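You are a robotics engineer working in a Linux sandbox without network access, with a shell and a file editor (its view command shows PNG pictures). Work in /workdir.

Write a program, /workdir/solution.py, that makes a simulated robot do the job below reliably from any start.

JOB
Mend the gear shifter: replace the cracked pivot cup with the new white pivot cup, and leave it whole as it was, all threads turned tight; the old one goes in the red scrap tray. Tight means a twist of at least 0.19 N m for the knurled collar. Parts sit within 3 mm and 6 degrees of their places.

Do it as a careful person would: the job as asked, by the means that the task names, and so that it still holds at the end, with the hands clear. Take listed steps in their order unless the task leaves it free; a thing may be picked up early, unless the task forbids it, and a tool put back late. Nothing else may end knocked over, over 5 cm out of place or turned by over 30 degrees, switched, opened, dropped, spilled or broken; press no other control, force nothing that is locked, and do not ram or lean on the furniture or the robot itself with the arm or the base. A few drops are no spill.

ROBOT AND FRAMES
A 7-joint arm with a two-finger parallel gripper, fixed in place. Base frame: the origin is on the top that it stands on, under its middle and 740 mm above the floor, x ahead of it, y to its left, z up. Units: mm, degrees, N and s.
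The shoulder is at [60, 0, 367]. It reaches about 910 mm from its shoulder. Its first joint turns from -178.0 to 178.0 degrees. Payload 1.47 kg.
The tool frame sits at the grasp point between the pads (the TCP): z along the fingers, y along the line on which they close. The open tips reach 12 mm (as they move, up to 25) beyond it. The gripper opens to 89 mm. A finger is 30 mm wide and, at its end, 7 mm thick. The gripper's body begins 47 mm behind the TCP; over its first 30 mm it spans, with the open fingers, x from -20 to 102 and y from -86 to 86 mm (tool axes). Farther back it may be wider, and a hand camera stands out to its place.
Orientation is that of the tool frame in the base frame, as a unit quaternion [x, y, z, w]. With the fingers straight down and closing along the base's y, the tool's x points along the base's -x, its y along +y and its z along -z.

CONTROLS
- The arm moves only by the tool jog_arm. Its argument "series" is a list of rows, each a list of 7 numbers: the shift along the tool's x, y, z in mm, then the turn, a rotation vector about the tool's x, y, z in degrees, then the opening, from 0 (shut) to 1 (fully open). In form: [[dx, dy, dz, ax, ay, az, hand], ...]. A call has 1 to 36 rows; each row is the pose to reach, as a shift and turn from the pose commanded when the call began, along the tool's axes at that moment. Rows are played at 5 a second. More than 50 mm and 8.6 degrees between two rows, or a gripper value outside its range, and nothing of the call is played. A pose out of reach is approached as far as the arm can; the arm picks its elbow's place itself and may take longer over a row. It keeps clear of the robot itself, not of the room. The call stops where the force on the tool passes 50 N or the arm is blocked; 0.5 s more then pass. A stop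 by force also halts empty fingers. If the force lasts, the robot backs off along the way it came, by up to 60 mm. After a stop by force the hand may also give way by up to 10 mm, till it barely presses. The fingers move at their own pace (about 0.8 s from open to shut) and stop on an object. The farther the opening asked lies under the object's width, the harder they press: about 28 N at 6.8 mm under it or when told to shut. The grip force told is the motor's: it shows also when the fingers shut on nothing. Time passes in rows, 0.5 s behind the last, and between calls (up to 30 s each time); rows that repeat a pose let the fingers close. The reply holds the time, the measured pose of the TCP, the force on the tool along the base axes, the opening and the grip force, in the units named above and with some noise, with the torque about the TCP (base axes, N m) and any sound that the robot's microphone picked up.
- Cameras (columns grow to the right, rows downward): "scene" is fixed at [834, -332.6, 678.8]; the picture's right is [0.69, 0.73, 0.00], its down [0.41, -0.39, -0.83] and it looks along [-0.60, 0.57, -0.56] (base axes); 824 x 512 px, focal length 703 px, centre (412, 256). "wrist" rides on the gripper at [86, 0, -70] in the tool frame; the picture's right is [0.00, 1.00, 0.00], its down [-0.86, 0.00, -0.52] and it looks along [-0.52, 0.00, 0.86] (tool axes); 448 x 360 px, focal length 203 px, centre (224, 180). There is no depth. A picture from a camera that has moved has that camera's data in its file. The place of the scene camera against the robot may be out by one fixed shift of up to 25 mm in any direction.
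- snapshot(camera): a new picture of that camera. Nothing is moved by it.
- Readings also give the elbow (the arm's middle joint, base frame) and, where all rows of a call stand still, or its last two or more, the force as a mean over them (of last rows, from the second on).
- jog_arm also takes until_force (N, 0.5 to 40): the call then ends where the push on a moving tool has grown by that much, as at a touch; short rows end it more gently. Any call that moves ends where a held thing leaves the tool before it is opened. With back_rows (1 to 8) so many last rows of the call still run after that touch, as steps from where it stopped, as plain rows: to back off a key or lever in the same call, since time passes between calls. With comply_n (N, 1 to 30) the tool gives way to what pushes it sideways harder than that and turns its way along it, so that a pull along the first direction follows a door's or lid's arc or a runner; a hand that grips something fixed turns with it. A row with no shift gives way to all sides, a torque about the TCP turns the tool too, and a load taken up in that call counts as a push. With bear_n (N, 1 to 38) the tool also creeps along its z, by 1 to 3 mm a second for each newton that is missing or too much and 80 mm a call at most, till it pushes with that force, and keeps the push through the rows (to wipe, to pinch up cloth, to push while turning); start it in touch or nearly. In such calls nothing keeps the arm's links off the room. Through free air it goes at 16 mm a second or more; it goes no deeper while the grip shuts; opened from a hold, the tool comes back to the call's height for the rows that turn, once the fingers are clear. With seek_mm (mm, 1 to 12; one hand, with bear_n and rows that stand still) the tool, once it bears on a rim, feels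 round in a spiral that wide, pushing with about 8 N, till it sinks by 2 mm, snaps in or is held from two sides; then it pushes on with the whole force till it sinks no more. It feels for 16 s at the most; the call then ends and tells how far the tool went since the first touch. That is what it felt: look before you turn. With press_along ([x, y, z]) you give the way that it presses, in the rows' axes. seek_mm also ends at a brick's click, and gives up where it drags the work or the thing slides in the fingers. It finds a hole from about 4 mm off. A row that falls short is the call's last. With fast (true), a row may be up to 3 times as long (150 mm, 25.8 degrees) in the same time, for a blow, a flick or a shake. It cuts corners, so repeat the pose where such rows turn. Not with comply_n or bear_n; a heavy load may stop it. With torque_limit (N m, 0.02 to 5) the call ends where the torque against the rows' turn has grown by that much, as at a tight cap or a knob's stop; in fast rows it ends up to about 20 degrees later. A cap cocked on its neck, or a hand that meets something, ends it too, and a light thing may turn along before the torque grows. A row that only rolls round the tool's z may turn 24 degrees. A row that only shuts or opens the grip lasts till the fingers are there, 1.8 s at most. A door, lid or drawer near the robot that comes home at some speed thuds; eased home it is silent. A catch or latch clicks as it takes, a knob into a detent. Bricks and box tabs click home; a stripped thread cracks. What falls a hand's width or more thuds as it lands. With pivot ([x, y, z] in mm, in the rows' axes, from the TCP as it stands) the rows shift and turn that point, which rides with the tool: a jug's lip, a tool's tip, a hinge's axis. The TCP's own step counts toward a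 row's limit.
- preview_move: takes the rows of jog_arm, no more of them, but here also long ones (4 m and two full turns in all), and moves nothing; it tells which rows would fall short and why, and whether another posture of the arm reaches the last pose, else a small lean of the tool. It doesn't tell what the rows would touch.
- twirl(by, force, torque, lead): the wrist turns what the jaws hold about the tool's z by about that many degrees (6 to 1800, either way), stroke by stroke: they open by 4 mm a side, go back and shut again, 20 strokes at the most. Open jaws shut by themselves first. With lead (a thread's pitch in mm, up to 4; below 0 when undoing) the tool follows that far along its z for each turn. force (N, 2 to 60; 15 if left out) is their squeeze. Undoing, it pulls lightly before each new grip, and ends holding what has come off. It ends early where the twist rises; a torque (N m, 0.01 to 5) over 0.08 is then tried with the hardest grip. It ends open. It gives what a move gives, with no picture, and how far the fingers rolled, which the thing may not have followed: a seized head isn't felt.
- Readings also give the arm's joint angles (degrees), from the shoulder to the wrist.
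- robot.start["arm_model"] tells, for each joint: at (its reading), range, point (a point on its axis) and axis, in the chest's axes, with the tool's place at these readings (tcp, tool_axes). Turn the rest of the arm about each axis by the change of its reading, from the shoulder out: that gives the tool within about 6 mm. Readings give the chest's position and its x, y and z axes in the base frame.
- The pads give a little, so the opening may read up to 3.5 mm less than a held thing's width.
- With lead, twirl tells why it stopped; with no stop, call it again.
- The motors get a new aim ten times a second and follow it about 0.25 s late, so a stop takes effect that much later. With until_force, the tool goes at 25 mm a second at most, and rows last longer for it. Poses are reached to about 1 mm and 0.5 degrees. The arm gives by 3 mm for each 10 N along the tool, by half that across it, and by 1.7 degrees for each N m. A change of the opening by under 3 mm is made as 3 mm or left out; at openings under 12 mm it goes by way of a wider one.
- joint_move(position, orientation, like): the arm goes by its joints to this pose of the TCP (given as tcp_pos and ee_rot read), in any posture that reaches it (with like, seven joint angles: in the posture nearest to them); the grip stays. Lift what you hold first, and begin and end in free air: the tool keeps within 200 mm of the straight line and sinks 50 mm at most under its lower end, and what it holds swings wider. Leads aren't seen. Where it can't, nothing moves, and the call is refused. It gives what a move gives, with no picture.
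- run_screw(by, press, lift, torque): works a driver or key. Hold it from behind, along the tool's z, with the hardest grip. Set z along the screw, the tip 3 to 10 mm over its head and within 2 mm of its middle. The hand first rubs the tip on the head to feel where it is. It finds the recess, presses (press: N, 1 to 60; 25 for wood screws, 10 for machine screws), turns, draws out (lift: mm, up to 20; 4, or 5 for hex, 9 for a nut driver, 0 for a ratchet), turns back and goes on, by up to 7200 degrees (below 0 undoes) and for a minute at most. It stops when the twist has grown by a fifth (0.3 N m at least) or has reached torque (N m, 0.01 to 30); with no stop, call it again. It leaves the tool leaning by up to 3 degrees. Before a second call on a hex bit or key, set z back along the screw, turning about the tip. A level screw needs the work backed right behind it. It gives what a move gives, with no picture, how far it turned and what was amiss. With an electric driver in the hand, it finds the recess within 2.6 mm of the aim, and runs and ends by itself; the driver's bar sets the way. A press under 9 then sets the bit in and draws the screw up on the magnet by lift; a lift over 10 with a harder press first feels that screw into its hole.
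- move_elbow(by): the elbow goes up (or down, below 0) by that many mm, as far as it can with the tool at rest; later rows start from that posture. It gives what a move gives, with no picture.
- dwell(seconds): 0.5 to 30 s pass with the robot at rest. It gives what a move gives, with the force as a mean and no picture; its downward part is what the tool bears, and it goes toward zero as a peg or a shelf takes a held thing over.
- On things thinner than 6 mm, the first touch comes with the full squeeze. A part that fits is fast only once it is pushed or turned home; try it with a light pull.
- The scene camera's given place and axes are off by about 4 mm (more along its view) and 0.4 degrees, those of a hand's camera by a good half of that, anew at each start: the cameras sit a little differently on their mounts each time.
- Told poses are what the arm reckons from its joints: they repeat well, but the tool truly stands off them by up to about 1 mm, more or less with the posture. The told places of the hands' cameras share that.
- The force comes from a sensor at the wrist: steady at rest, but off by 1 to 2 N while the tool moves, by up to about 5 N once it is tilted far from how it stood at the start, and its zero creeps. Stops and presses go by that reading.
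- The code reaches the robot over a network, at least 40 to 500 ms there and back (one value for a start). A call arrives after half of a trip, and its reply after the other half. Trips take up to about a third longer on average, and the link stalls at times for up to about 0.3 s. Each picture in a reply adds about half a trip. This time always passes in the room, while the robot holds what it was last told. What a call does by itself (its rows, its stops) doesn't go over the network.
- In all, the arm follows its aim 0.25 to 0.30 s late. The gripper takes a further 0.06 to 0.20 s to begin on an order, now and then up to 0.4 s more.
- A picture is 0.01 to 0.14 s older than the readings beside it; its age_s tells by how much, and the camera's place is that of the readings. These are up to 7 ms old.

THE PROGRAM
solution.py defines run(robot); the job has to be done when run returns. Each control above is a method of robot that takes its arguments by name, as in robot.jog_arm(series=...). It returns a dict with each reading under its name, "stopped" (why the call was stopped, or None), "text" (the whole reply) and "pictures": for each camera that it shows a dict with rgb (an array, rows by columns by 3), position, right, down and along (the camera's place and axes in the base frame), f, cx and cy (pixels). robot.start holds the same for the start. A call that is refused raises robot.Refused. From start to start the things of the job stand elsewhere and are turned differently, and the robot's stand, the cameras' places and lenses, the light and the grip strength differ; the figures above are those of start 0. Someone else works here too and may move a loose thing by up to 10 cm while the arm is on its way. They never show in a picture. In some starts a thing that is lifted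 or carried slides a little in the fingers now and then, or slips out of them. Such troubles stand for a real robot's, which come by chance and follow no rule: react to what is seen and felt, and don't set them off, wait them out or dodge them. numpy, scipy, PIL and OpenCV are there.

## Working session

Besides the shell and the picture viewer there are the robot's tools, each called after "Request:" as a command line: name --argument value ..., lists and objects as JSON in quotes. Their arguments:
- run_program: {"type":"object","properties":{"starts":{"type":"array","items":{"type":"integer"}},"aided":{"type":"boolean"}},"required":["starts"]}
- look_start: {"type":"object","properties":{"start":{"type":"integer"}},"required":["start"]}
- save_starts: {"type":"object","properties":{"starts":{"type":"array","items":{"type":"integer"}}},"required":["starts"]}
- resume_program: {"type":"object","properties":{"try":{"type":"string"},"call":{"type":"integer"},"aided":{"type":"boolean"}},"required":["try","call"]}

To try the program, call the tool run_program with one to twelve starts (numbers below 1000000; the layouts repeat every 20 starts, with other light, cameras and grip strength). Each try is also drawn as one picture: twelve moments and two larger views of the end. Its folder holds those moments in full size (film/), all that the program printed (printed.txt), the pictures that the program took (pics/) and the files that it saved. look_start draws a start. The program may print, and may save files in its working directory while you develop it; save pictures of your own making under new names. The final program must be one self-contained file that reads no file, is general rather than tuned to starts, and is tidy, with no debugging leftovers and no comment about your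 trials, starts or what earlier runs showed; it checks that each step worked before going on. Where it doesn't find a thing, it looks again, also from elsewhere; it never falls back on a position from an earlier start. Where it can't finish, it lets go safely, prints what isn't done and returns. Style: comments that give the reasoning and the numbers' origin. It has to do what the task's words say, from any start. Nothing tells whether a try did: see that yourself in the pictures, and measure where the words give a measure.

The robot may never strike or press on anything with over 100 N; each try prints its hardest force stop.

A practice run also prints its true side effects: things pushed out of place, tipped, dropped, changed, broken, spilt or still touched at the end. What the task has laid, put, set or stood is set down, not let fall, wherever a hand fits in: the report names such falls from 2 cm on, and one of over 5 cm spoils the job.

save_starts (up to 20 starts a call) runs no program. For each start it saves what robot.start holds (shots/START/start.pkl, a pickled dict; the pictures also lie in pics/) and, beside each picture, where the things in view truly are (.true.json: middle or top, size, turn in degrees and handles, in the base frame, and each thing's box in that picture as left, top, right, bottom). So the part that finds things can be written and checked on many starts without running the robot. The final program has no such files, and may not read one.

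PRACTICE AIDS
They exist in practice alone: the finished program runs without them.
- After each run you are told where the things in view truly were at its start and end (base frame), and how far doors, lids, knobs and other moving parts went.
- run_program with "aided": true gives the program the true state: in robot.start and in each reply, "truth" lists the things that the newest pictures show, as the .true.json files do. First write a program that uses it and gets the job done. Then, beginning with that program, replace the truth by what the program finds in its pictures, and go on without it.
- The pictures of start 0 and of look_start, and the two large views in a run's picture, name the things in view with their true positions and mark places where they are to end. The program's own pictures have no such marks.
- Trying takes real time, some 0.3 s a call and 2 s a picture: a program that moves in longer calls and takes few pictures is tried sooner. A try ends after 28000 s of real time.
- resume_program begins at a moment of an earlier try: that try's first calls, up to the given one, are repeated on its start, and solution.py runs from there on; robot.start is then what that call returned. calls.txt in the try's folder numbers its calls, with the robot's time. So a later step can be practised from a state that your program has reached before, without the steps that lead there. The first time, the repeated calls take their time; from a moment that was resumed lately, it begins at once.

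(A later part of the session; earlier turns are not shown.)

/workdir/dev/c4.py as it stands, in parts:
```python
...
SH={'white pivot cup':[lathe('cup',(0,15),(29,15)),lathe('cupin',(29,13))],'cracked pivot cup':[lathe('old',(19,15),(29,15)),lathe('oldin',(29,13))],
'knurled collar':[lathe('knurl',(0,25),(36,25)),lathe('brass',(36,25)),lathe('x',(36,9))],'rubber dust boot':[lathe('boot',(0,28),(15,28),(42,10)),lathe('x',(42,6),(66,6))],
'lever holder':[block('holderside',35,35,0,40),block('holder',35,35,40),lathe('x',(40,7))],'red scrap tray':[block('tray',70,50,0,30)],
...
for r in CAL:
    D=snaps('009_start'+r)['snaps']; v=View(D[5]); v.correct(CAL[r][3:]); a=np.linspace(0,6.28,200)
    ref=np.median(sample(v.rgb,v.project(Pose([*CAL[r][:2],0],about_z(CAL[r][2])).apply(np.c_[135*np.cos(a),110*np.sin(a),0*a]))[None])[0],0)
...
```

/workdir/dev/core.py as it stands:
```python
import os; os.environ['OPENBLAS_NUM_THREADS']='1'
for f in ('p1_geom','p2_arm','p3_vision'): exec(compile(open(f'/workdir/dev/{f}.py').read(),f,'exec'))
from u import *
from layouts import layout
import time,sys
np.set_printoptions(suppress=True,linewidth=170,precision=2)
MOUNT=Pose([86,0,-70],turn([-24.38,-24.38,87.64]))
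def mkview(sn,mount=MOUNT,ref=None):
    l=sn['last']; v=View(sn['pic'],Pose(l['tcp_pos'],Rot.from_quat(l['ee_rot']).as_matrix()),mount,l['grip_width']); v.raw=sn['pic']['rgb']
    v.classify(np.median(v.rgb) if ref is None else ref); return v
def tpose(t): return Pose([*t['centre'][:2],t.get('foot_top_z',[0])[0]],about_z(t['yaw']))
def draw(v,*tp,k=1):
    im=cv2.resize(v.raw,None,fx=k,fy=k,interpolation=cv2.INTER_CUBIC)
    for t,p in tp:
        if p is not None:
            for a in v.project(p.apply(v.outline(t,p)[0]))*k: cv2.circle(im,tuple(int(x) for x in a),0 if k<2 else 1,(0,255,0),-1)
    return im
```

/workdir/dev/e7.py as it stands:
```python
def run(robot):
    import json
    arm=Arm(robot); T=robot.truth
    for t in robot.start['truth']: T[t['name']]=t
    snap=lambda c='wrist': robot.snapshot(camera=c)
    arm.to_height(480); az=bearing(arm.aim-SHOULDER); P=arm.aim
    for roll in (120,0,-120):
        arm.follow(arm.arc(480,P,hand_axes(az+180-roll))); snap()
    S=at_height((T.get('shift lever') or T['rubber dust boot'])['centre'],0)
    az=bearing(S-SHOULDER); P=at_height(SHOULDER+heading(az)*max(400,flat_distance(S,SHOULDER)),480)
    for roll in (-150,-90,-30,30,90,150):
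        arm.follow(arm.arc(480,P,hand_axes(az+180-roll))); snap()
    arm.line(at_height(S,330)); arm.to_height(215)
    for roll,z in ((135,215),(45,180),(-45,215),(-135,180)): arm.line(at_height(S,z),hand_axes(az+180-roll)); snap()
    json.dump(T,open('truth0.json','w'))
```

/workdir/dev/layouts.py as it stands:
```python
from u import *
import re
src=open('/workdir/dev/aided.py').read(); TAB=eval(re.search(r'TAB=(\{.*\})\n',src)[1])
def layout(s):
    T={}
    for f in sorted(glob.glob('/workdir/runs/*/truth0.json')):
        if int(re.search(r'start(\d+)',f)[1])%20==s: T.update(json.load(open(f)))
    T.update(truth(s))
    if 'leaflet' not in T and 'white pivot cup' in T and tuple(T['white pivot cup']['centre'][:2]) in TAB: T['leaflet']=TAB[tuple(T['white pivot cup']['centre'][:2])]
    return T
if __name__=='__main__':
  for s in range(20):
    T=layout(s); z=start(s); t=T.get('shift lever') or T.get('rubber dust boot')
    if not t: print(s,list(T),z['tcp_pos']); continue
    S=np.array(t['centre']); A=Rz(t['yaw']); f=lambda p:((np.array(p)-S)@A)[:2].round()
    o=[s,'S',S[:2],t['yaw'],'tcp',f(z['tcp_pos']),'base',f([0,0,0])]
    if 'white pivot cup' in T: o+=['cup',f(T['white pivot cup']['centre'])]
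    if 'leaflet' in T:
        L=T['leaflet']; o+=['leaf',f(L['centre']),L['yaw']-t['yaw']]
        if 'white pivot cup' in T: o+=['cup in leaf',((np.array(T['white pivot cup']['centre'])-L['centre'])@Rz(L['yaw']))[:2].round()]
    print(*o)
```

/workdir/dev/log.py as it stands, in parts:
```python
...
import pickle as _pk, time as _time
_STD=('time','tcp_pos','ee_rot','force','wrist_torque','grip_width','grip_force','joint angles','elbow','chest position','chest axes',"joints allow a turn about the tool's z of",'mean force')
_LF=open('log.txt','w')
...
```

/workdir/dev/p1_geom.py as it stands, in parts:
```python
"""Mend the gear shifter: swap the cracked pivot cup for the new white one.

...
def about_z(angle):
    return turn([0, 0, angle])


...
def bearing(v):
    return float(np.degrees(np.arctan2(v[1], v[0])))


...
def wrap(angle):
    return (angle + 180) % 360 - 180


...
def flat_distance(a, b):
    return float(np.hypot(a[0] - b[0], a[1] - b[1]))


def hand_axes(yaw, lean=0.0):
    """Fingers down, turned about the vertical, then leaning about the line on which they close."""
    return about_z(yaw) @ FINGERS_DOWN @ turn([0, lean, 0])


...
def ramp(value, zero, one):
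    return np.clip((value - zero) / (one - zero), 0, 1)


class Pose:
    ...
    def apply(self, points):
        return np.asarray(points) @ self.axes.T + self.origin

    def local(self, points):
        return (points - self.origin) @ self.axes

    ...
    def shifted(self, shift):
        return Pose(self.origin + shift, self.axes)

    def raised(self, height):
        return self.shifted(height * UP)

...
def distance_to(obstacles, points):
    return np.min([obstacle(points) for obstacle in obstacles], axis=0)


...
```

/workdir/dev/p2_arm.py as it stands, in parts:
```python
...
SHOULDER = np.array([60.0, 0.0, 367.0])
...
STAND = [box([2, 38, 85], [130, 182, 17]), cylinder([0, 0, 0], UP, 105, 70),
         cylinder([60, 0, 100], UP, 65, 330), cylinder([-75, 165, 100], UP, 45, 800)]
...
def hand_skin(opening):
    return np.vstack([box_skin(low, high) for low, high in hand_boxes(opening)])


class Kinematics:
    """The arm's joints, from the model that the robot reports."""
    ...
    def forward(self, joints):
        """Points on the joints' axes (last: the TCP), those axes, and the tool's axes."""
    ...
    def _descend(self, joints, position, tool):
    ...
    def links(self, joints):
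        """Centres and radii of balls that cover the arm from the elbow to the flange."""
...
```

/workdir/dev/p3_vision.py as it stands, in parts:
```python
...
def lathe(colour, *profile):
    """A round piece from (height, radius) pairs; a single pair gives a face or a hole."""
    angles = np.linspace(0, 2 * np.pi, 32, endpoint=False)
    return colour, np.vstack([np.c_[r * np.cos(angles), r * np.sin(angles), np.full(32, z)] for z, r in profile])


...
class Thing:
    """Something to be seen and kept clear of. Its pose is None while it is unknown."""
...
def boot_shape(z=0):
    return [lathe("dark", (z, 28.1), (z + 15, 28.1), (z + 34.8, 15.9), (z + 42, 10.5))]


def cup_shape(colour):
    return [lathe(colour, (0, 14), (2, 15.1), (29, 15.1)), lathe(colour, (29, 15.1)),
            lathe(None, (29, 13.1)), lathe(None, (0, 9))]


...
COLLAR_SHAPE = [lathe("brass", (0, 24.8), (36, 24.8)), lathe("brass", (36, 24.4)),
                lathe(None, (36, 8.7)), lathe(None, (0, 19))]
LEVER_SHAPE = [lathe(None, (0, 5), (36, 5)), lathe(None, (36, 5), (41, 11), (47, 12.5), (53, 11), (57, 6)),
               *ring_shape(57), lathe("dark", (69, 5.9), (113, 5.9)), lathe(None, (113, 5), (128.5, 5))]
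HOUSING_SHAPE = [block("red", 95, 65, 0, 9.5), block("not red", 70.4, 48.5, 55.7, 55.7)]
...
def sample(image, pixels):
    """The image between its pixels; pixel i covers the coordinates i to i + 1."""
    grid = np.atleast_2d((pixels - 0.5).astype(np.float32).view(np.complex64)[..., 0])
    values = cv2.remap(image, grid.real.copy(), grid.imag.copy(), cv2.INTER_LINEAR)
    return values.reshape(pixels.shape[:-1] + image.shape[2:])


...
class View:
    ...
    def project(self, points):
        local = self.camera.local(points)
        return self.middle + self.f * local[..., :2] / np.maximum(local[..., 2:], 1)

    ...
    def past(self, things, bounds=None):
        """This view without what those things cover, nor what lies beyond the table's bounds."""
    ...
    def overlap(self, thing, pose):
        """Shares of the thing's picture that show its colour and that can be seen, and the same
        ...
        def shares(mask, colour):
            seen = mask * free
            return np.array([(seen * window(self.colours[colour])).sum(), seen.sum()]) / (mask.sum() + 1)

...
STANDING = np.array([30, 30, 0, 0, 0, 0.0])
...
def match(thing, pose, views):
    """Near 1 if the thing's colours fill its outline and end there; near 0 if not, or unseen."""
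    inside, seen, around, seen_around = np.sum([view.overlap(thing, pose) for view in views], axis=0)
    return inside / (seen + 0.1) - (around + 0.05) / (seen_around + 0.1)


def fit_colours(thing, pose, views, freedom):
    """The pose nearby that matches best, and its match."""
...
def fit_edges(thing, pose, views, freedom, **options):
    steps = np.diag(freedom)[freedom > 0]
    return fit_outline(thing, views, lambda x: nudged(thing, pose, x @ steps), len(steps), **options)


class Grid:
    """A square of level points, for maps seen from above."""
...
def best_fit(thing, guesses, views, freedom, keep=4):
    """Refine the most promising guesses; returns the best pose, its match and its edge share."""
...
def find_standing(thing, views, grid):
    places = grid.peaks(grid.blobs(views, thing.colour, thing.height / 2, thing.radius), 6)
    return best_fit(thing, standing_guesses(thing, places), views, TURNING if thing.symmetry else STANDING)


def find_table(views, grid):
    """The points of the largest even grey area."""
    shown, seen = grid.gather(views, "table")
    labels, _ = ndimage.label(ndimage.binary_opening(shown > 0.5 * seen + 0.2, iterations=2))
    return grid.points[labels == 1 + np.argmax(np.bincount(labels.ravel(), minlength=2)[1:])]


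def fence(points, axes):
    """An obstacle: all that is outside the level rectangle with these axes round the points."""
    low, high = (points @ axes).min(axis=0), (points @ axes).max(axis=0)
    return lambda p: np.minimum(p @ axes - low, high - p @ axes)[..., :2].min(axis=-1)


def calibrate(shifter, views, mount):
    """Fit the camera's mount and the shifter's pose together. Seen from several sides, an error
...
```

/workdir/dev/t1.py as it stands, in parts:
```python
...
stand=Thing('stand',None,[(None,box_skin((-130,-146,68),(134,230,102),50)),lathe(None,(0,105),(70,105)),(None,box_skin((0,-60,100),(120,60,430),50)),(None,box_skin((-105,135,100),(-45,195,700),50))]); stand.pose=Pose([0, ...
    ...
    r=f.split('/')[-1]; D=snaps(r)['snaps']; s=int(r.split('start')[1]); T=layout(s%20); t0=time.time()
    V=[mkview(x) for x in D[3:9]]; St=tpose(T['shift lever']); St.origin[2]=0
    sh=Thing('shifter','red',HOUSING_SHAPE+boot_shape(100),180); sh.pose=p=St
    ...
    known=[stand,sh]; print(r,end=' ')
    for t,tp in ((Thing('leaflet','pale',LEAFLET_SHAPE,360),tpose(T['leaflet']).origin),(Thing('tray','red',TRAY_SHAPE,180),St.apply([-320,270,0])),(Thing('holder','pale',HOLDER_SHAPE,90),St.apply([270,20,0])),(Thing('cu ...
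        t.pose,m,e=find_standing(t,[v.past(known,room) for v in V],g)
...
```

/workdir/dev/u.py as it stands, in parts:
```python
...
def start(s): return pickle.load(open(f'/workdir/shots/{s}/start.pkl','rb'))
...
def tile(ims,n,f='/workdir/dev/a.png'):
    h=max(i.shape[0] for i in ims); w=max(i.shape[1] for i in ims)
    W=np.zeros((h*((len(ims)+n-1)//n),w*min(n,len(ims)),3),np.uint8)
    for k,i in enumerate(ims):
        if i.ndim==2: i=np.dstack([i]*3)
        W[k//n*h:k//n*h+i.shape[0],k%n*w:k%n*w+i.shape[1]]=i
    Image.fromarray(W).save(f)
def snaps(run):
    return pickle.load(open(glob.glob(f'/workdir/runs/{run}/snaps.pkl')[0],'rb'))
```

```bash
cd /workdir/dev; python3 - <<'E'
s=open('p3_vision.py').read()
s=s.replace('''    inside, seen, around, seen_around = np.sum([view.overlap(thing, pose) for view in views], axis=0)
    return inside / (seen + 0.1) - (around + 0.05) / (seen_around + 0.1)
''','''    shares = np.array([view.overlap(thing, pose) for view in views])
    inside, seen, around, seen_around = shares.sum(axis=0)
    return inside / (seen + 0.1) * ramp(shares[:, 1].max(), 0.05, 0.3) - (around + 0.05) / (seen_around + 0.1)
''')
open('p3_vision.py','w').write(s)
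E
python3 t1.py | cut -c1-200 | awk '{print}' | sed -E 's/^\[[^]]*\] [0-9.]+ //' | cut -c1-60,95-200
cat > t2.py <<'E'
from core import *
TH={'rubber dust boot':Thing('boot','dark',boot_shape()),'knurled collar':Thing('collar','brass',COLLAR_SHAPE),'shift lever':Thing('lever','blue',LEVER_SHAPE),'cracked pivot cup':Thing('old','brown',cup_shape('brown')),'white pivot cup':Thing('new','pale',cup_shape('pale'))}
R={}; rng=np.random.default_rng(0)
for r in ['21','22','23','25','26','29','31','32','33']:
    D=snaps('009_start'+r)['snaps']; T=layout(int(r)%20); St=tpose(T['shift lever']); St.origin[2]=0
    sh=Thing('shifter','red',HOUSING_SHAPE+boot_shape(100),180); sh.pose=St; C=[mkview(x) for x in D[11:15]]; M,e=calibrate(sh,C,MOUNT); off=sh.pose.origin-St.origin
    ring=St.apply(lathe(None,(0,135),(0,150))[1]); V=[mkview(x) for x in D[3:9]]
    ref=np.median(np.vstack([sample(v.rgb,v.project(ring))[sample(v.free,v.project(ring))>.99] for v in V]),0)
    for i,s in enumerate(D):
        if i<15 or s['cam']!='wrist': continue
        v=mkview(s,M,ref); c=[t for t in s['truth'] if t['name'] in TH and flat_distance(t['centre'],v.hand.origin)<8]
        held=s['last']['grip_force']>1
        if held: c=[t for t in c if abs(s['last']['grip_width']-(12 if 'lever' in t['name'] else 54 if 'boot' in t['name'] else t['size'][0]))<2]
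        if not c: continue
        t=min(c,key=lambda t:list(TH).index(t['name'])); th=TH[t['name']]; p=tpose(t); onS=flat_distance(t['centre'],St.origin)<8
        if held:
            q,e=fit_edges(th,fit_colours(th,p.raised(4),[v],np.array([0,0,5,0,0,0]))[0],[v],np.array([0,0,5,0,0,0])); m=match(th,q,[v])
        else: q,m,e=best_fit(th,[p.shifted([*rng.normal(0,3,2),0])],[v],STANDING)
        R.setdefault((th.name,'held' if held else 'free','S' if onS else 'T'),[]).append((*((q.origin-p.origin-off*onS*(not held))@v.hand.axes),m,e,int(r),i))
for k in sorted(R):
    x=np.array(R[k]); w=np.argmin(x[:,3]+x[:,4]); b=np.argmax(np.linalg.norm(x[:,:3],axis=1)); print(k,len(x),'mean',x[:,:5].mean(0),'sd',x[:,:3].std(0),'worst',x[w,3:],'far',x[b,[0,1,2,5,6]])
E
time python3 t2.py
```

```text
009_start21 | leaflet   1 0.81 0.98 (0.33 0.11) | tray   4 00.84 0.86 (0.51 0.41) | cup   1 0.66 0.87 (0.28 0.17) 6.5s
009_start22 | leaflet   3 0.66 0.80 (0.12 0.13) | tray   4 00.79 0.89 (0.11 0.23) | cup   1 0.51 0.80 (0.10 0.18) 6.5s
009_start23 | leaflet   1 0.77 0.89 (0.51 0.76) | tray   3 00.70 0.85 (0.32 0.27) | cup   2 0.62 0.78 (0.24 0.31) 6.6s
009_start25 | leaflet   1 0.75 0.79 (0.12 0.12) | tray   2 00.68 0.84 (0.32 0.16) | cup   4 0.57 0.61 (0.37 0.11) 6.3s
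009_start26 | leaflet   1 0.76 0.81 (0.12 0.09) | tray   1 00.77 0.86 (0.16 0.26) | cup   2 0.57 0.63 (0.17 0.20) 6.7s
009_start29 | leaflet   1 0.78 0.86 (0.11 0.13) | tray   4 00.71 0.81 (0.20 0.50) | cup   2 0.65 0.75 (0.33 0.30) 6.5s
009_start31 | leaflet   2 0.80 0.88 (0.60 0.72) | tray   4 00.70 0.84 (0.33 0.26) | cup   3 0.47 0.71 (0.20 0.25) 6.4s
009_start32 | leaflet   3 0.80 0.84 (0.20 0.13) | tray   2 00.69 0.83 (0.18 0.19) | cup   2 0.50 0.73 (0.31 0.20) 6.1s
009_start33 | leaflet   4 0.81 0.85 (0.19 0.13) | tray   6 00.78 0.82 (0.14 0.21) | cup   2 0.56 0.65 (0.12 0.11) 6.3s
009_start34 | leaflet   1 0.77 0.88 (0.59 0.72) | tray   1 00.85 0.88 (0.40 0.28) | cup   4 0.71 0.85 (0.18 0.22) 6.3s
010_start40 | leaflet   0 0.79 0.80 (0.31 0.14) | tray   4 00.78 0.81 (0.54 0.37) | cup   1 0.56 0.75 (0.30 0.18) 6.2s
010_start41 | leaflet   2 0.79 0.76 (0.09 0.27) | tray   2 00.72 0.80 (0.54 0.38) | cup   4 0.50 0.64 (0.17 0.32) 5.2s
010_start44 | leaflet   2 0.70 0.85 (0.12 0.07) | tray   4 00.76 0.85 (0.25 0.24) | cup   2 0.63 0.77 (0.35 0.29) 5.4s
010_start47 | leaflet   2 0.68 0.83 (0.32 0.19) | tray   4 00.69 0.80 (0.34 0.45) | cup   4 0.52 0.70 (0.15 0.19) 6.1s
010_start48 | leaflet   2 0.72 0.83 (0.11 0.31) | tray   3 00.76 0.90 (0.36 0.13) | cup   1 0.70 0.76 (0.20 0.24) 6.1s
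010_start50 | leaflet   1 0.79 0.73 (0.49 0.69) | tray   1 00.67 0.75 (0.35 0.21) | cup   3 0.49 0.63 (0.10 0.29) 6.0s
010_start53 | leaflet   4 0.80 0.86 (0.18 0.15) | tray   6 00.80 0.88 (0.13 0.25) | cup   2 0.67 0.83 (0.04 0.07) 5.8s
010_start55 | leaflet   2 0.78 0.81 (0.14 0.06) | tray   2 00.78 0.64 (0.29 0.30) | cup   3 0.63 0.66 (0.21 0.40) 5.9s
010_start56 | leaflet   1 0.78 0.78 (0.08 0.32) | tray   3 00.78 0.91 (0.39 0.16) | cup   2 0.69 0.80 (0.21 0.26) 5.6s
010_start57 | leaflet   3 0.74 0.86 (0.18 0.18) | tray   2 00.81 0.89 (0.24 0.38) | cup   3 0.54 0.72 (0.03 0.32) 5.6s
010_start58 | leaflet   1 0.76 0.91 (0.32 0.14) | tray   3 00.80 0.92 (0.47 0.43) | cup   2 0.48 0.87 (0.21 0.23) 5.9s
010_start59 | leaflet   3 0.65 0.86 (0.12 0.80) | tray   4 00.73 0.86 (0.53 0.42) | cup   1 0.48 0.80 (0.29 0.30) 5.8s
('boot', 'free', 'S') 34 mean [ 0.17 -0.05  0.    0.76  0.88] sd [0.38 0.3  0.  ] worst [ 0.7   0.84 23.   16.  ] far [ 0.83 -0.17  0.01 23.   81.  ]
('boot', 'free', 'T') 34 mean [0.43 0.26 0.   0.79 0.89] sd [0.37 0.56 0.  ] worst [ 0.81  0.73 33.   75.  ] far [-0.09  1.43 -0.   26.   21.  ]
('boot', 'held', 'S') 12 mean [-0.   -0.   -0.05  0.6   0.44] sd [0.   0.   0.82] worst [ 0.5   0.23 31.   80.  ] far [-0.01 -0.   -2.02 29.   78.  ]
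('boot', 'held', 'T') 16 mean [ 0.   -0.   -0.11  0.76  0.46] sd [0.   0.   0.42] worst [ 0.75  0.33 32.   79.  ] far [-0.   -0.   -1.05 26.   78.  ]
('collar', 'free', 'S') 35 mean [-0.38 -0.12  0.    0.69  0.69] sd [0.41 0.32 0.  ] worst [ 0.68  0.6  25.   23.  ] far [-1.11 -0.56  0.   21.   24.  ]
('collar', 'free', 'T') 34 mean [-0.02  0.11  0.    0.76  0.75] sd [0.53 0.47 0.  ] worst [ 0.71  0.68 33.   62.  ] far [ 0.67  1.14  0.   26.   63.  ]
('collar', 'held', 'S') 58 mean [ 0.    0.   -0.71  0.69  0.61] sd [0.   0.   0.59] worst [ 0.65  0.38 21.   25.  ] far [ 0.   -0.   -2.83 31.   25.  ]
('collar', 'held', 'T') 34 mean [-0.    0.   -0.53  0.75  0.65] sd [0.   0.   0.69] worst [ 0.76  0.49 26.   67.  ] far [-0.   -0.01 -2.89 31.   27.  ]
('lever', 'free', 'S') 26 mean [-0.32 -0.01  0.    0.63  0.67] sd [0.5  0.32 0.  ] worst [ 0.51  0.59 26.   62.  ] far [-1.56 -0.26  0.   21.   31.  ]
('lever', 'free', 'T') 37 mean [-0.03  0.11  0.    0.56  0.68] sd [0.42 0.78 0.  ] worst [ 0.34  0.6  25.   60.  ] far [-0.93  1.93  0.   25.   60.  ]
('lever', 'held', 'S') 34 mean [ 0.    0.   -0.6   0.69  0.53] sd [0.   0.   0.76] worst [ 0.68  0.25 25.   32.  ] far [ 0.01  0.01 -3.59 25.   32.  ]
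('lever', 'held', 'T') 44 mean [-0.   -0.   -0.65  0.69  0.49] sd [0.   0.   0.66] worst [ 0.68  0.25 26.   59.  ] far [-0.01 -0.   -2.27 33.   57.  ]
('new', 'free', 'S') 9 mean [-2.37  0.09 -0.01  0.45  0.64] sd [4.01 0.76 0.02] worst [ 0.39  0.28 22.   53.  ] far [-11.51   1.42   0.01  22.    53.  ]
('new', 'free', 'T') 27 mean [-1.55  0.29  0.    0.56  0.78] sd [3.83 0.72 0.01] worst [ 0.27  0.18 26.   47.  ] far [-17.54  -2.64  -0.    22.    47.  ]
('new', 'held', 'S') 29 mean [ 0.   -0.   -0.72  0.46  0.52] sd [0.   0.   1.22] worst [-0.03  0.35 22.   52.  ] far [ 0.01 -0.01 -6.41 26.   52.  ]
('new', 'held', 'T') 18 mean [-0.    0.   -1.61  0.5   0.6 ] sd [0.01 0.01 2.23] worst [ 0.06  0.13 26.   48.  ] far [-0.    0.03 -7.86 22.   48.  ]
('old', 'free', 'S') 18 mean [-4.47  0.25  0.    0.53  0.39] sd [3.33 0.64 0.01] worst [ 0.53  0.26 29.   39.  ] far [-8.3   0.84  0.02 21.   39.  ]
('old', 'free', 'T') 9 mean [-0.5  -0.03 -0.    0.62  0.77] sd [0.61 0.47 0.  ] worst [ 0.38  0.81 32.   44.  ] far [-1.36 -0.66  0.   25.   44.  ]
('old', 'held', 'S') 18 mean [ 0.    0.01 -6.44  0.59  0.34] sd [0.02 0.02 5.5 ] worst [ 0.47  0.1  26.   40.  ] far [ -0.04   0.05 -16.06  26.    40.  ]
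('old', 'held', 'T') 18 mean [-0.   -0.   -0.69  0.64  0.66] sd [0.   0.   0.45] worst [ 0.46  0.48 32.   43.  ] far [-0.   0.  -1.4 31.  42. ]
real	0m23.392s
user	0m23.068s
sys	0m0.254s
```

```bash
cd /workdir/dev; cat >> core.py <<'E'
def setup(r):
    D=snaps(r)['snaps']; T=layout(int(r.split('start')[1])%20); St=tpose(T['shift lever']); St.origin[2]=0
    sh=Thing('shifter','red',HOUSING_SHAPE+boot_shape(100),180); sh.pose=St; C=[mkview(x) for x in (D[9:13] if r>='010' else D[11:15])]; M,e=calibrate(sh,C,MOUNT)
    ring=St.apply(lathe(None,(0,135),(0,150))[1]); V=[mkview(x) for x in D[3:9]]
    ref=np.median(np.vstack([sample(v.rgb,v.project(ring))[sample(v.free,v.project(ring))>.99] for v in V]),0)
    return D,T,sh,M,ref
E
cat > t3.py <<'E'
from core import *
ims=[]
for r,i in (('22',47),('26',47),('26',48),('22',52),('22',53),('29',47)):
    D,T,sh,M,ref=setup('009_start'+r); v=mkview(D[i],M,ref); ims+=[v.raw,(v.colours['pale']*255).astype(np.uint8)]
exec(open('t1.py').read().split('\n')[2])
for r in ('31','34'):
    D,T,sh,M,ref=setup('009_start'+r); V=[mkview(x,M,ref) for x in D[3:9]]
    g=Grid(sh.pose.origin,800,5); P=find_table([v.past([stand]) for v in V],g)
    A=about_z(cv2.minAreaRect(P[:,:2].astype(np.float32))[2]); room=fence(np.vstack([P,stand.points]),A)
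    t=Thing('leaflet','pale',LEAFLET_SHAPE,360); t.pose=tpose(T['leaflet']); W=[v.past([stand,sh,t],room) for v in V]; p,m,e=find_standing(t,W,g); o=np.array([v.overlap(t,p) for v in W]); print(sh.pose.local(p.origin),m,e,o)
    for k in np.argsort(-o[:,1])[:2]: ims.append((draw(V[k],(t,p))*(.5+.5*W[k].free[...,None])).astype(np.uint8))
tile(ims,4)
E
python3 t3.py
```

```text
[ 355.27 -296.56    0.  ] 0.5904769 0.7071070327746448 [[0.25 0.28 0.06 0.31]
 [0.23 0.25 0.05 0.31]
 [0.23 0.26 0.04 0.31]
 [0.06 0.07 0.05 0.19]
 [0.   0.   0.   0.07]
 [0.23 0.27 0.01 0.22]]
[ 374.99 -297.24    0.  ] 0.5731981 0.7589955216279958 [[0.23 0.27 0.05 0.3 ]
 [0.23 0.26 0.04 0.3 ]
 [0.22 0.25 0.03 0.31]
 [0.05 0.06 0.05 0.19]
 [0.   0.   0.   0.06]
 [0.24 0.28 0.02 0.23]]
```

View /workdir/dev/a.png

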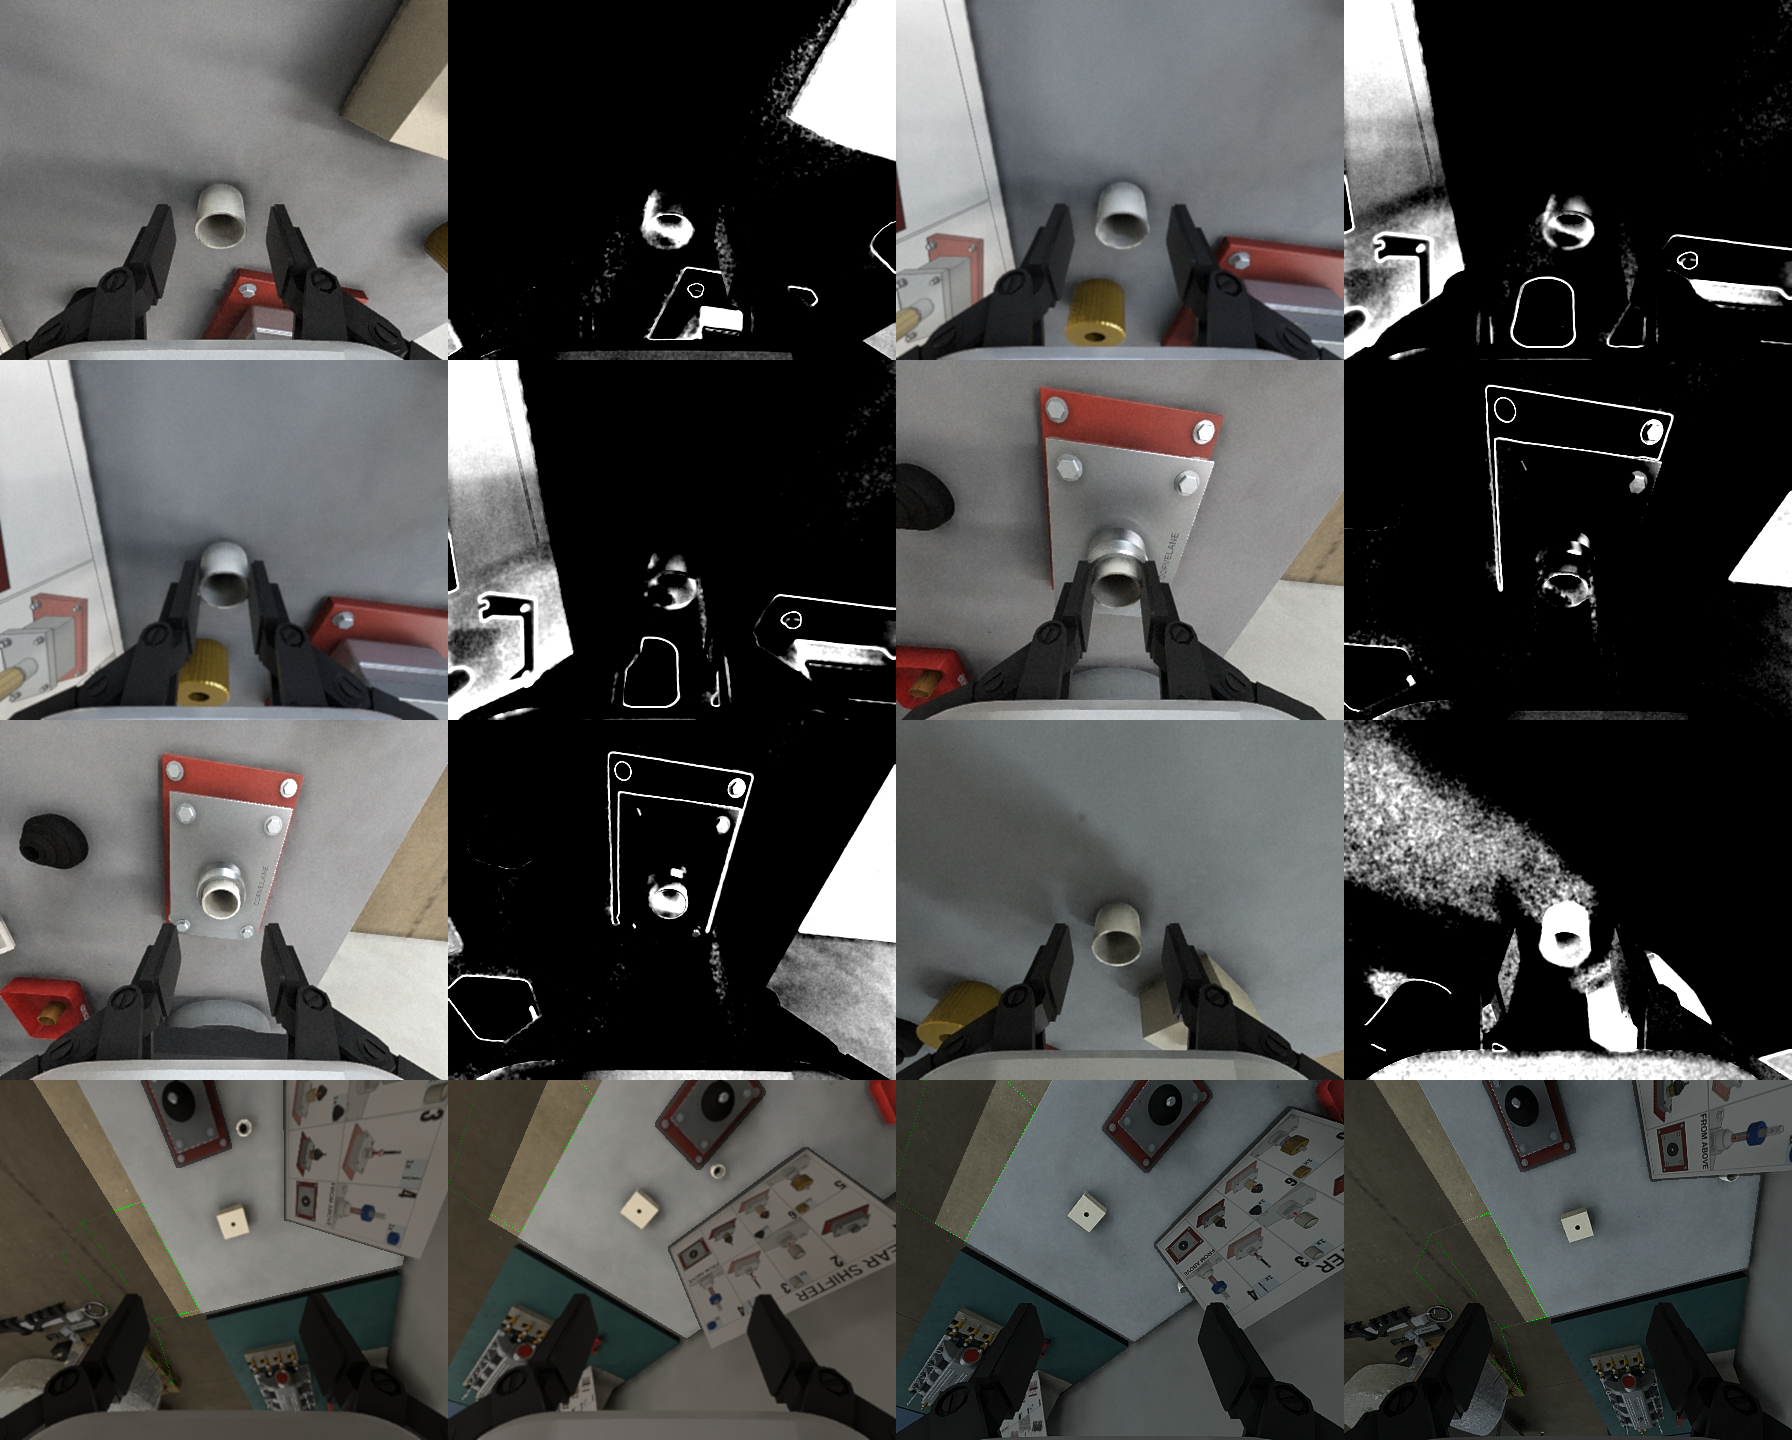

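```bash
cd /workdir/dev; cat > t4.py <<'E'
from core import *
K=Kinematics(start(0)); P,A,T_=K.forward(np.array([0,10,0,130,0,40,0.])); print(P.round(),A.round(2),K.low,K.high)
for s in (14,17,7,3,15,4,18):
    T=layout(s); K=Kinematics(start(s)); St=tpose(T['shift lever']); St.origin[2]=0
    L=Thing('leaflet','pale',LEAFLET_SHAPE,360,LEAFLET_SOLIDS); L.pose=tpose(T['leaflet']); room=fence(St.apply([[-600,-200,0],[600,505,0]]),St.axes)
    sh=Thing('s','red',HOUSING_SHAPE,180,HOUSING_SOLIDS); sh.pose=St
    c=tpose(T['white pivot cup']).origin; az=bearing(c-SHOULDER); out=[]; skin=hand_skin(44)
    for lean in range(-40,31,10):
        for roll in range(-165,166,15):
            R=hand_axes(az+180-roll,lean); p=c+[0,0,23]-20*R[:,2]
            d=min(distance_to([L,room,sh]+STAND,skin@R.T+p+[0,0,dz]).min() for dz in range(0,260,15))
            if d<3: continue
            for q3,sw in ((0,0),(0,80),(0,-80),(0,170),(40,0),(-40,0),(80,0),(-80,0)):
                q=K._descend(np.clip([az-q3*.6,10,q3,130,sw,40 if sw<100 else -40,wrap(roll-sw)],K.low,K.high),p,R)
                if q is None: continue
                C,r=K.links(q); e=distance_to([L,sh],C)-r; w=(room(C)-r)[5:].min(); out.append((round(min(d,e.min(),w)),round(d),round(e.min()),e.argmin(),round(w),lean,roll,q3,sw,q.round()))
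    out.sort(key=lambda o:-o[0]); print(s,flat_distance(c,SHOULDER))
    for o in out[:4]+[o for o in out if o[7]==0 and o[8]==0][:3]+[o for o in out if o[5]==0][:1]: print('  ',*o)
E
python3 t4.py
```

```text
[[ 60.   0. 367.]
 [ 60.   0. 367.]
 [111.  -0. 655.]
 [163.   0. 646.]
 [442.  -0. 434.]
 [442.  -0. 434.]
 [518.  -0. 337.]
 [518.  -0. 187.]] [[ 0.    0.    1.  ]
 [ 0.    1.    0.  ]
 [ 0.17 -0.    0.98]
 [ 0.    1.   -0.  ]
 [ 0.64 -0.   -0.77]
 [ 0.    1.    0.  ]
 [ 0.    0.   -1.  ]] [-171. -112. -171.    1. -171.  -91. -171.] [171. 114. 171. 177. 171. 174. 171.]
14 679.8014415989422
   12 12 26 7 82 -20 75 0 0 [-10.  76.   1.  43.  18.  70.  61.]
   12 12 24 7 82 -20 75 0 80 [-8. 76. -3. 43. 23. 70. 59.]
   12 12 29 7 82 -20 75 0 -80 [-13.  76.  11.  43.   9.  68.  64.]
   12 12 37 7 82 -20 75 40 0 [-23.  81.  36.  43. -18.  69.  73.]
   12 12 26 7 82 -20 75 0 0 [-10.  76.   1.  43.  18.  70.  61.]
   12 12 26 7 82 20 -105 0 0 [ -10.   76.    1.   43.   18.   70. -119.]
   11 11 76 10 131 -40 90 0 0 [-17.  80.   3.  42.  38.  73.  60.]
17 291.5681738461864
   14 14 61 7 36 -30 120 0 0 [-118.   19.    2.  156.   99.   28.    9.]
   14 14 61 7 36 -30 120 0 80 [-114.   19.   -1.  156.  100.   29.   10.]
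   14 14 60 7 30 -30 120 40 0 [-158.   26.   40.  155.   97.   13.    5.]
   14 14 63 7 36 -30 120 -40 0 [-77.  24. -36. 157. 102.  42.  13.]
   14 14 61 7 36 -30 120 0 0 [-118.   19.    2.  156.   99.   28.    9.]
   14 14 24 7 37 -20 120 0 0 [-109.   18.    4.  155.  100.   16.   19.]
   13 13 103 7 27 -40 120 0 0 [-127.   23.    1.  155.   95.   39.    3.]
7 304.81797847239915
   32 32 111 10 77 -40 120 0 0 [-80.  24.   1. 153.  95.  39.   4.]
   32 32 111 10 78 -40 120 0 80 [-76.  24.  -2. 153.  95.  40.   5.]
   32 32 111 10 74 -40 120 40 0 [-120.   31.   39.  153.   88.   21.    4.]
   32 32 111 10 80 -40 120 -40 0 [-39.  29. -36. 154. 100.  56.   7.]
   32 32 111 10 77 -40 120 0 0 [-80.  24.   1. 153.  95.  39.   4.]
   32 32 84 7 83 -30 120 0 0 [-71.  20.   3. 154.  98.  28.  11.]
   26 26 111 10 98 -40 135 0 0 [-78.  22.   1. 158. 115.  40.  -0.]
3 662.7073260497427
   61 61 113 10 102 -20 60 0 0 [-29.  78.   1.  39.  15.  76.  49.]
   61 61 113 10 101 -20 60 0 80 [-28.  78.  -3.  38.  20.  76.  47.]
   61 61 113 10 101 -20 60 0 -80 [-32.  78.   9.  39.   8.  75.  51.]
   61 61 113 10 101 -20 60 40 0 [-41.  82.  35.  38. -20.  76.  59.]
   61 61 113 10 102 -20 60 0 0 [-29.  78.   1.  39.  15.  76.  49.]
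   57 57 130 10 93 -30 75 0 0 [-34.  79.   2.  39.  26.  77.  56.]
   55 55 109 10 119 -20 75 0 0 [-30.  69.   1.  56.  19.  64.  59.]
   32 32 60 10 173 0 75 0 0 [-23.  61.   0.  72.   0.  47.  75.]
15 246.04471138392714
   33 33 122 7 256 20 75 0 0 [ 39.  15.  -2. 161. -90.  19. 169.]
   33 33 129 10 180 20 75 0 80 [ 69.  30.   2. 155. 100. -20.  14.]
   33 33 123 7 256 20 75 0 -80 [ 36.  15.   0. 161. -91.  20. 169.]
   33 33 129 10 173 20 75 0 170 [ 80.  31.  -8. 153. 111. -15.   4.]
   33 33 122 7 256 20 75 0 0 [ 39.  15.  -2. 161. -90.  19. 169.]
   31 31 77 10 250 0 -105 0 0 [  33.   14.    0.  171.    0.   -5. -105.]
   29 29 116 10 225 -30 -90 0 0 [ 50.  19.  -1. 157. -67.  31.  -8.]
   31 31 77 10 250 0 -105 0 0 [  33.   14.    0.  171.    0.   -5. -105.]
4 533.0984899622208
   47 47 102 10 232 30 -75 0 0 [ -87.   42.    5.  111.   51.   35. -130.]
   47 47 102 10 232 30 -75 0 80 [ -82.   42.   -2.  111.   56.   38. -132.]
   47 47 102 10 174 30 -75 0 -80 [-124.   53.   40.  115.   -4.   23.  -93.]
   47 47 102 10 183 30 -75 0 170 [-110.   74.   38.   67.  171.  -48.   90.]
   47 47 102 10 232 30 -75 0 0 [ -87.   42.    5.  111.   51.   35. -130.]
   45 45 126 10 274 -20 105 0 0 [-83.  40.   4. 113.  38.  29.  65.]
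   45 45 126 10 274 20 -75 0 0 [ -83.   40.    4.  113.   38.   29. -115.]
   43 43 77 10 240 0 105 0 0 [-74.  40.   0. 112.   0.  28. 105.]
18 378.8627719900703
   24 24 71 10 206 0 90 0 0 [ 33.  24.   0. 146.   0.  10.  90.]
   24 24 71 10 220 0 90 0 80 [ 42.  24.  -6. 146.  14.  10.  79.]
   24 24 71 10 192 0 90 0 -80 [ 25.  24.   6. 146. -14.  10. 101.]
   24 24 62 7 269 0 90 0 170 [ 29.  40.   7. 113. 170. -28. -80.]
   24 24 71 10 206 0 90 0 0 [ 33.  24.   0. 146.   0.  10.  90.]
   21 21 71 10 206 0 75 0 0 [ 33.  24.   0. 146.   0.  10.  75.]
   20 20 71 10 206 0 150 0 0 [ 33.  24.   0. 146.   0.  10. 150.]
   24 24 71 10 206 0 90 0 0 [ 33.  24.   0. 146.   0.  10.  90.]
```

```bash
cd /workdir; grep -ho "stopped[^#]*" runs/009_*/printed.txt | sed -E 's/[-0-9.]+/N/g' | sort | uniq -c | sort -rn | cut -c1-220 | head -20; grep -h "jog_a\|joint" runs/009_*/printed.txt | sed -E 's/.* q \[[^]]*\]//; s/[-0-9.]+/N/g' | grep -v "^ *stopped" | sort | uniq -c | sort -rn | cut -c1-260 | head; grep -B3 -A6 "left the tool" runs/009_start25/printed.txt | cut -c1-330; grep -A8 "snap 17 " runs/009_start22/printed.txt | cut -c1-200;  grep -A8 "snap 76 " runs/009_start32/printed.txt | cut -c1-200
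```

```text
     88 stopped in row N: the force on the tool changed by as much as was asked; the commanded pose now lies on the row's line, as far along as the tool got
      8 stopped in row N: the torque grew by the amount asked; the commanded pose is now the measured one
      6 stopped in row N: the force on the tool passed its limit at N N (the readings are from after the stop); the commanded pose is now the measured one
      2 stopped in row N: the held thing left the tool; the commanded pose is now the measured one
      2 stopped in row N: it sank and bears again, or is held from two sides; the commanded pose is now the measured one
      1 stopped = selfN_play(poses[first:first + N], **options)
   1714 
      6  stops so far: N, the hardest at N N stopped in row N: the force on the tool passed its limit at N N (the readings are from after the stop); the commanded pose is now the measured one
      4  stops so far: N, the hardest at N N
      2  the wrist leant on something, up to N N hardest press of base, trunk or arm so far: N N stops so far: N, the hardest at N N
      2  the tool went since the first touch: [N, N, N] stopped in row N: it sank and bears again, or is held from two sides; the commanded pose is now the measured one
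      2  stops so far: N, the hardest at N N stopped in row N: the force on the tool changed by as much as was asked; the commanded pose now lies on the row's line, as far along as the tool got
      2  out of reach, approached as far as the arm can: row N (row N: the arm is stretched; short by N mm and N degrees) stops so far: N, the hardest at N N
      1 #N jog_arm REFUSED row N steps farther than a row can; nothing moved
      1  the wrist leant on something, up to N N hardest press of base, trunk or arm so far: N N stops so far: N, the hardest at N N stopped in row N: the force on the tool changed by as much as was asked; the commanded pose now lies on the row's line, as far 
      1  out of reach, approached as far as the arm can: row N (row N: the arm is stretched; short by N mm and N degrees) hardest press of base, trunk or arm so far: N N stops so far: N, the hardest at N N
#181 snap 56 wrist
#182 jog_a  t 266.8 [199.3, 189.9, 109.4] yaw -156.5 lean -0.1 -0.0 F [0.06, -0.1, 0.4] Tz 0.01 w 12.0 27.9 q [52, -12, 3, 176, 2, 16, 29]
#183 snap 57 wrist
#184 jog_a  t 269.0 [198.9, 189.6, 170.6] yaw -156.5 lean -0.0 0.1 F [0.1, -0.1, 0.2] Tz 0.0 w 0.0 22.7 q [52, -32, 3, 175, 2, 37, 29] stopped in row 8: the held thing left the tool; the commanded pose is now the measured one
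#185 dwell {'seconds': 0.5} t 270.1 [198.9, 189.6, 170.6] yaw -156.5 lean -0.1 -0.0 F [-0.03, 0.01, 0.11] Tz 0.0 w 0.0 21.7 q [52, -32, 3, 175, 2, 37, 29]
SLIPPED
#186 snap 58 wrist
      T shift lever [200.0, 190.0, 68.0] 167.0 0 [4.0, 133.0]
      T blue seat ring [200.0, 189.0, 67.0] 167.0 5 [59.0, 75.0]
#187 snap 59 scene
#44 snap 17 wrist
#45 jog_a  t 67.4 [380.3, 39.8, 215.1] yaw -172.8 lean 0.1 -0.1 F [-0.2, -0.2, 0.0] Tz 0.01 w 56.9 16.3 q [7, -18, 0, 156, 0, 43, 0]
#46 snap 18 wrist
      T rubber dust boot [380.0, 40.0, 211.0] 0.0 0 [190.0, 232.0]
choose [380. 220.  26.] (35.0, np.float64(51.37590143308242), 0, 0)
#47 jog_a  t 69.9 [380.2, 220.3, 214.7] yaw -145.6 lean 0.2 0.1 F [0.1, -0.2, 0.0] Tz 0.01 w 56.9 16.7 q [21, -5, 14, 143, 2, 42, -2]
ik [ 35.  -5.   0. 143.   0.  42.   0.]
#48 joint  t 70.9 [380.4, 220.1, 215.2] yaw -145.4 lean 0.3 0.1 F [0.0, 0.0, -0.1] Tz 0.01 w 56.9 16.6 q [28, -5, 6, 143, 1, 42, -1]
#49 jog_a  t 72.5 [380.3, 219.7, 86.0] yaw -145.6 lean -0.1 -0.1 F [0.3, -0.4, -0.1] Tz 0.01 w 56.9 16.6 q [29, 16, 5, 146, -5, 18, 4]
#269 snap 76 wrist
#270 jog_a {'until_force': 4} t 426.2 [330.7, 140.0, 26.2] yaw -137.8 lean 0.0 0.3 F [-0.6, 0.1, 0.4] Tz -0.02 w 83.2 0.0 q [27, 22, 0, 159, 0, -2, -14]
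#271 snap 77 wrist
#272 jog_a  t 428.2 [330.3, 139.7, 26.4] yaw -137.8 lean 0.0 0.3 F [-0.43, -0.29, 1.03] Tz -0.01 w 52.8 4.3 q [27, 22, 0, 159, 0, -2, -14]
#273 snap 78 wrist
#274 jog_a  t 430.0 [329.6, 140.0, 100.0] yaw -137.7 lean 0.0 0.3 F [-0.3, -0.2, 0.0] Tz -0.01 w 52.8 3.9 q [26, 2, 1, 163, 0, 15, -15]
#275 snap 79 wrist
      T rubber dust boot [330.0, 140.0, 94.0] 135.0 0 [73.0, 115.0]
#276 jog_a  t 431.8 [329.6, 140.0, 214.7] yaw -137.8 lean -0.0 0.4 F [-0.1, 0.0, 0.3] Tz 0.0 w 52.8 4.4 q [26, -23, 1, 160, 1, 43, -16]
```

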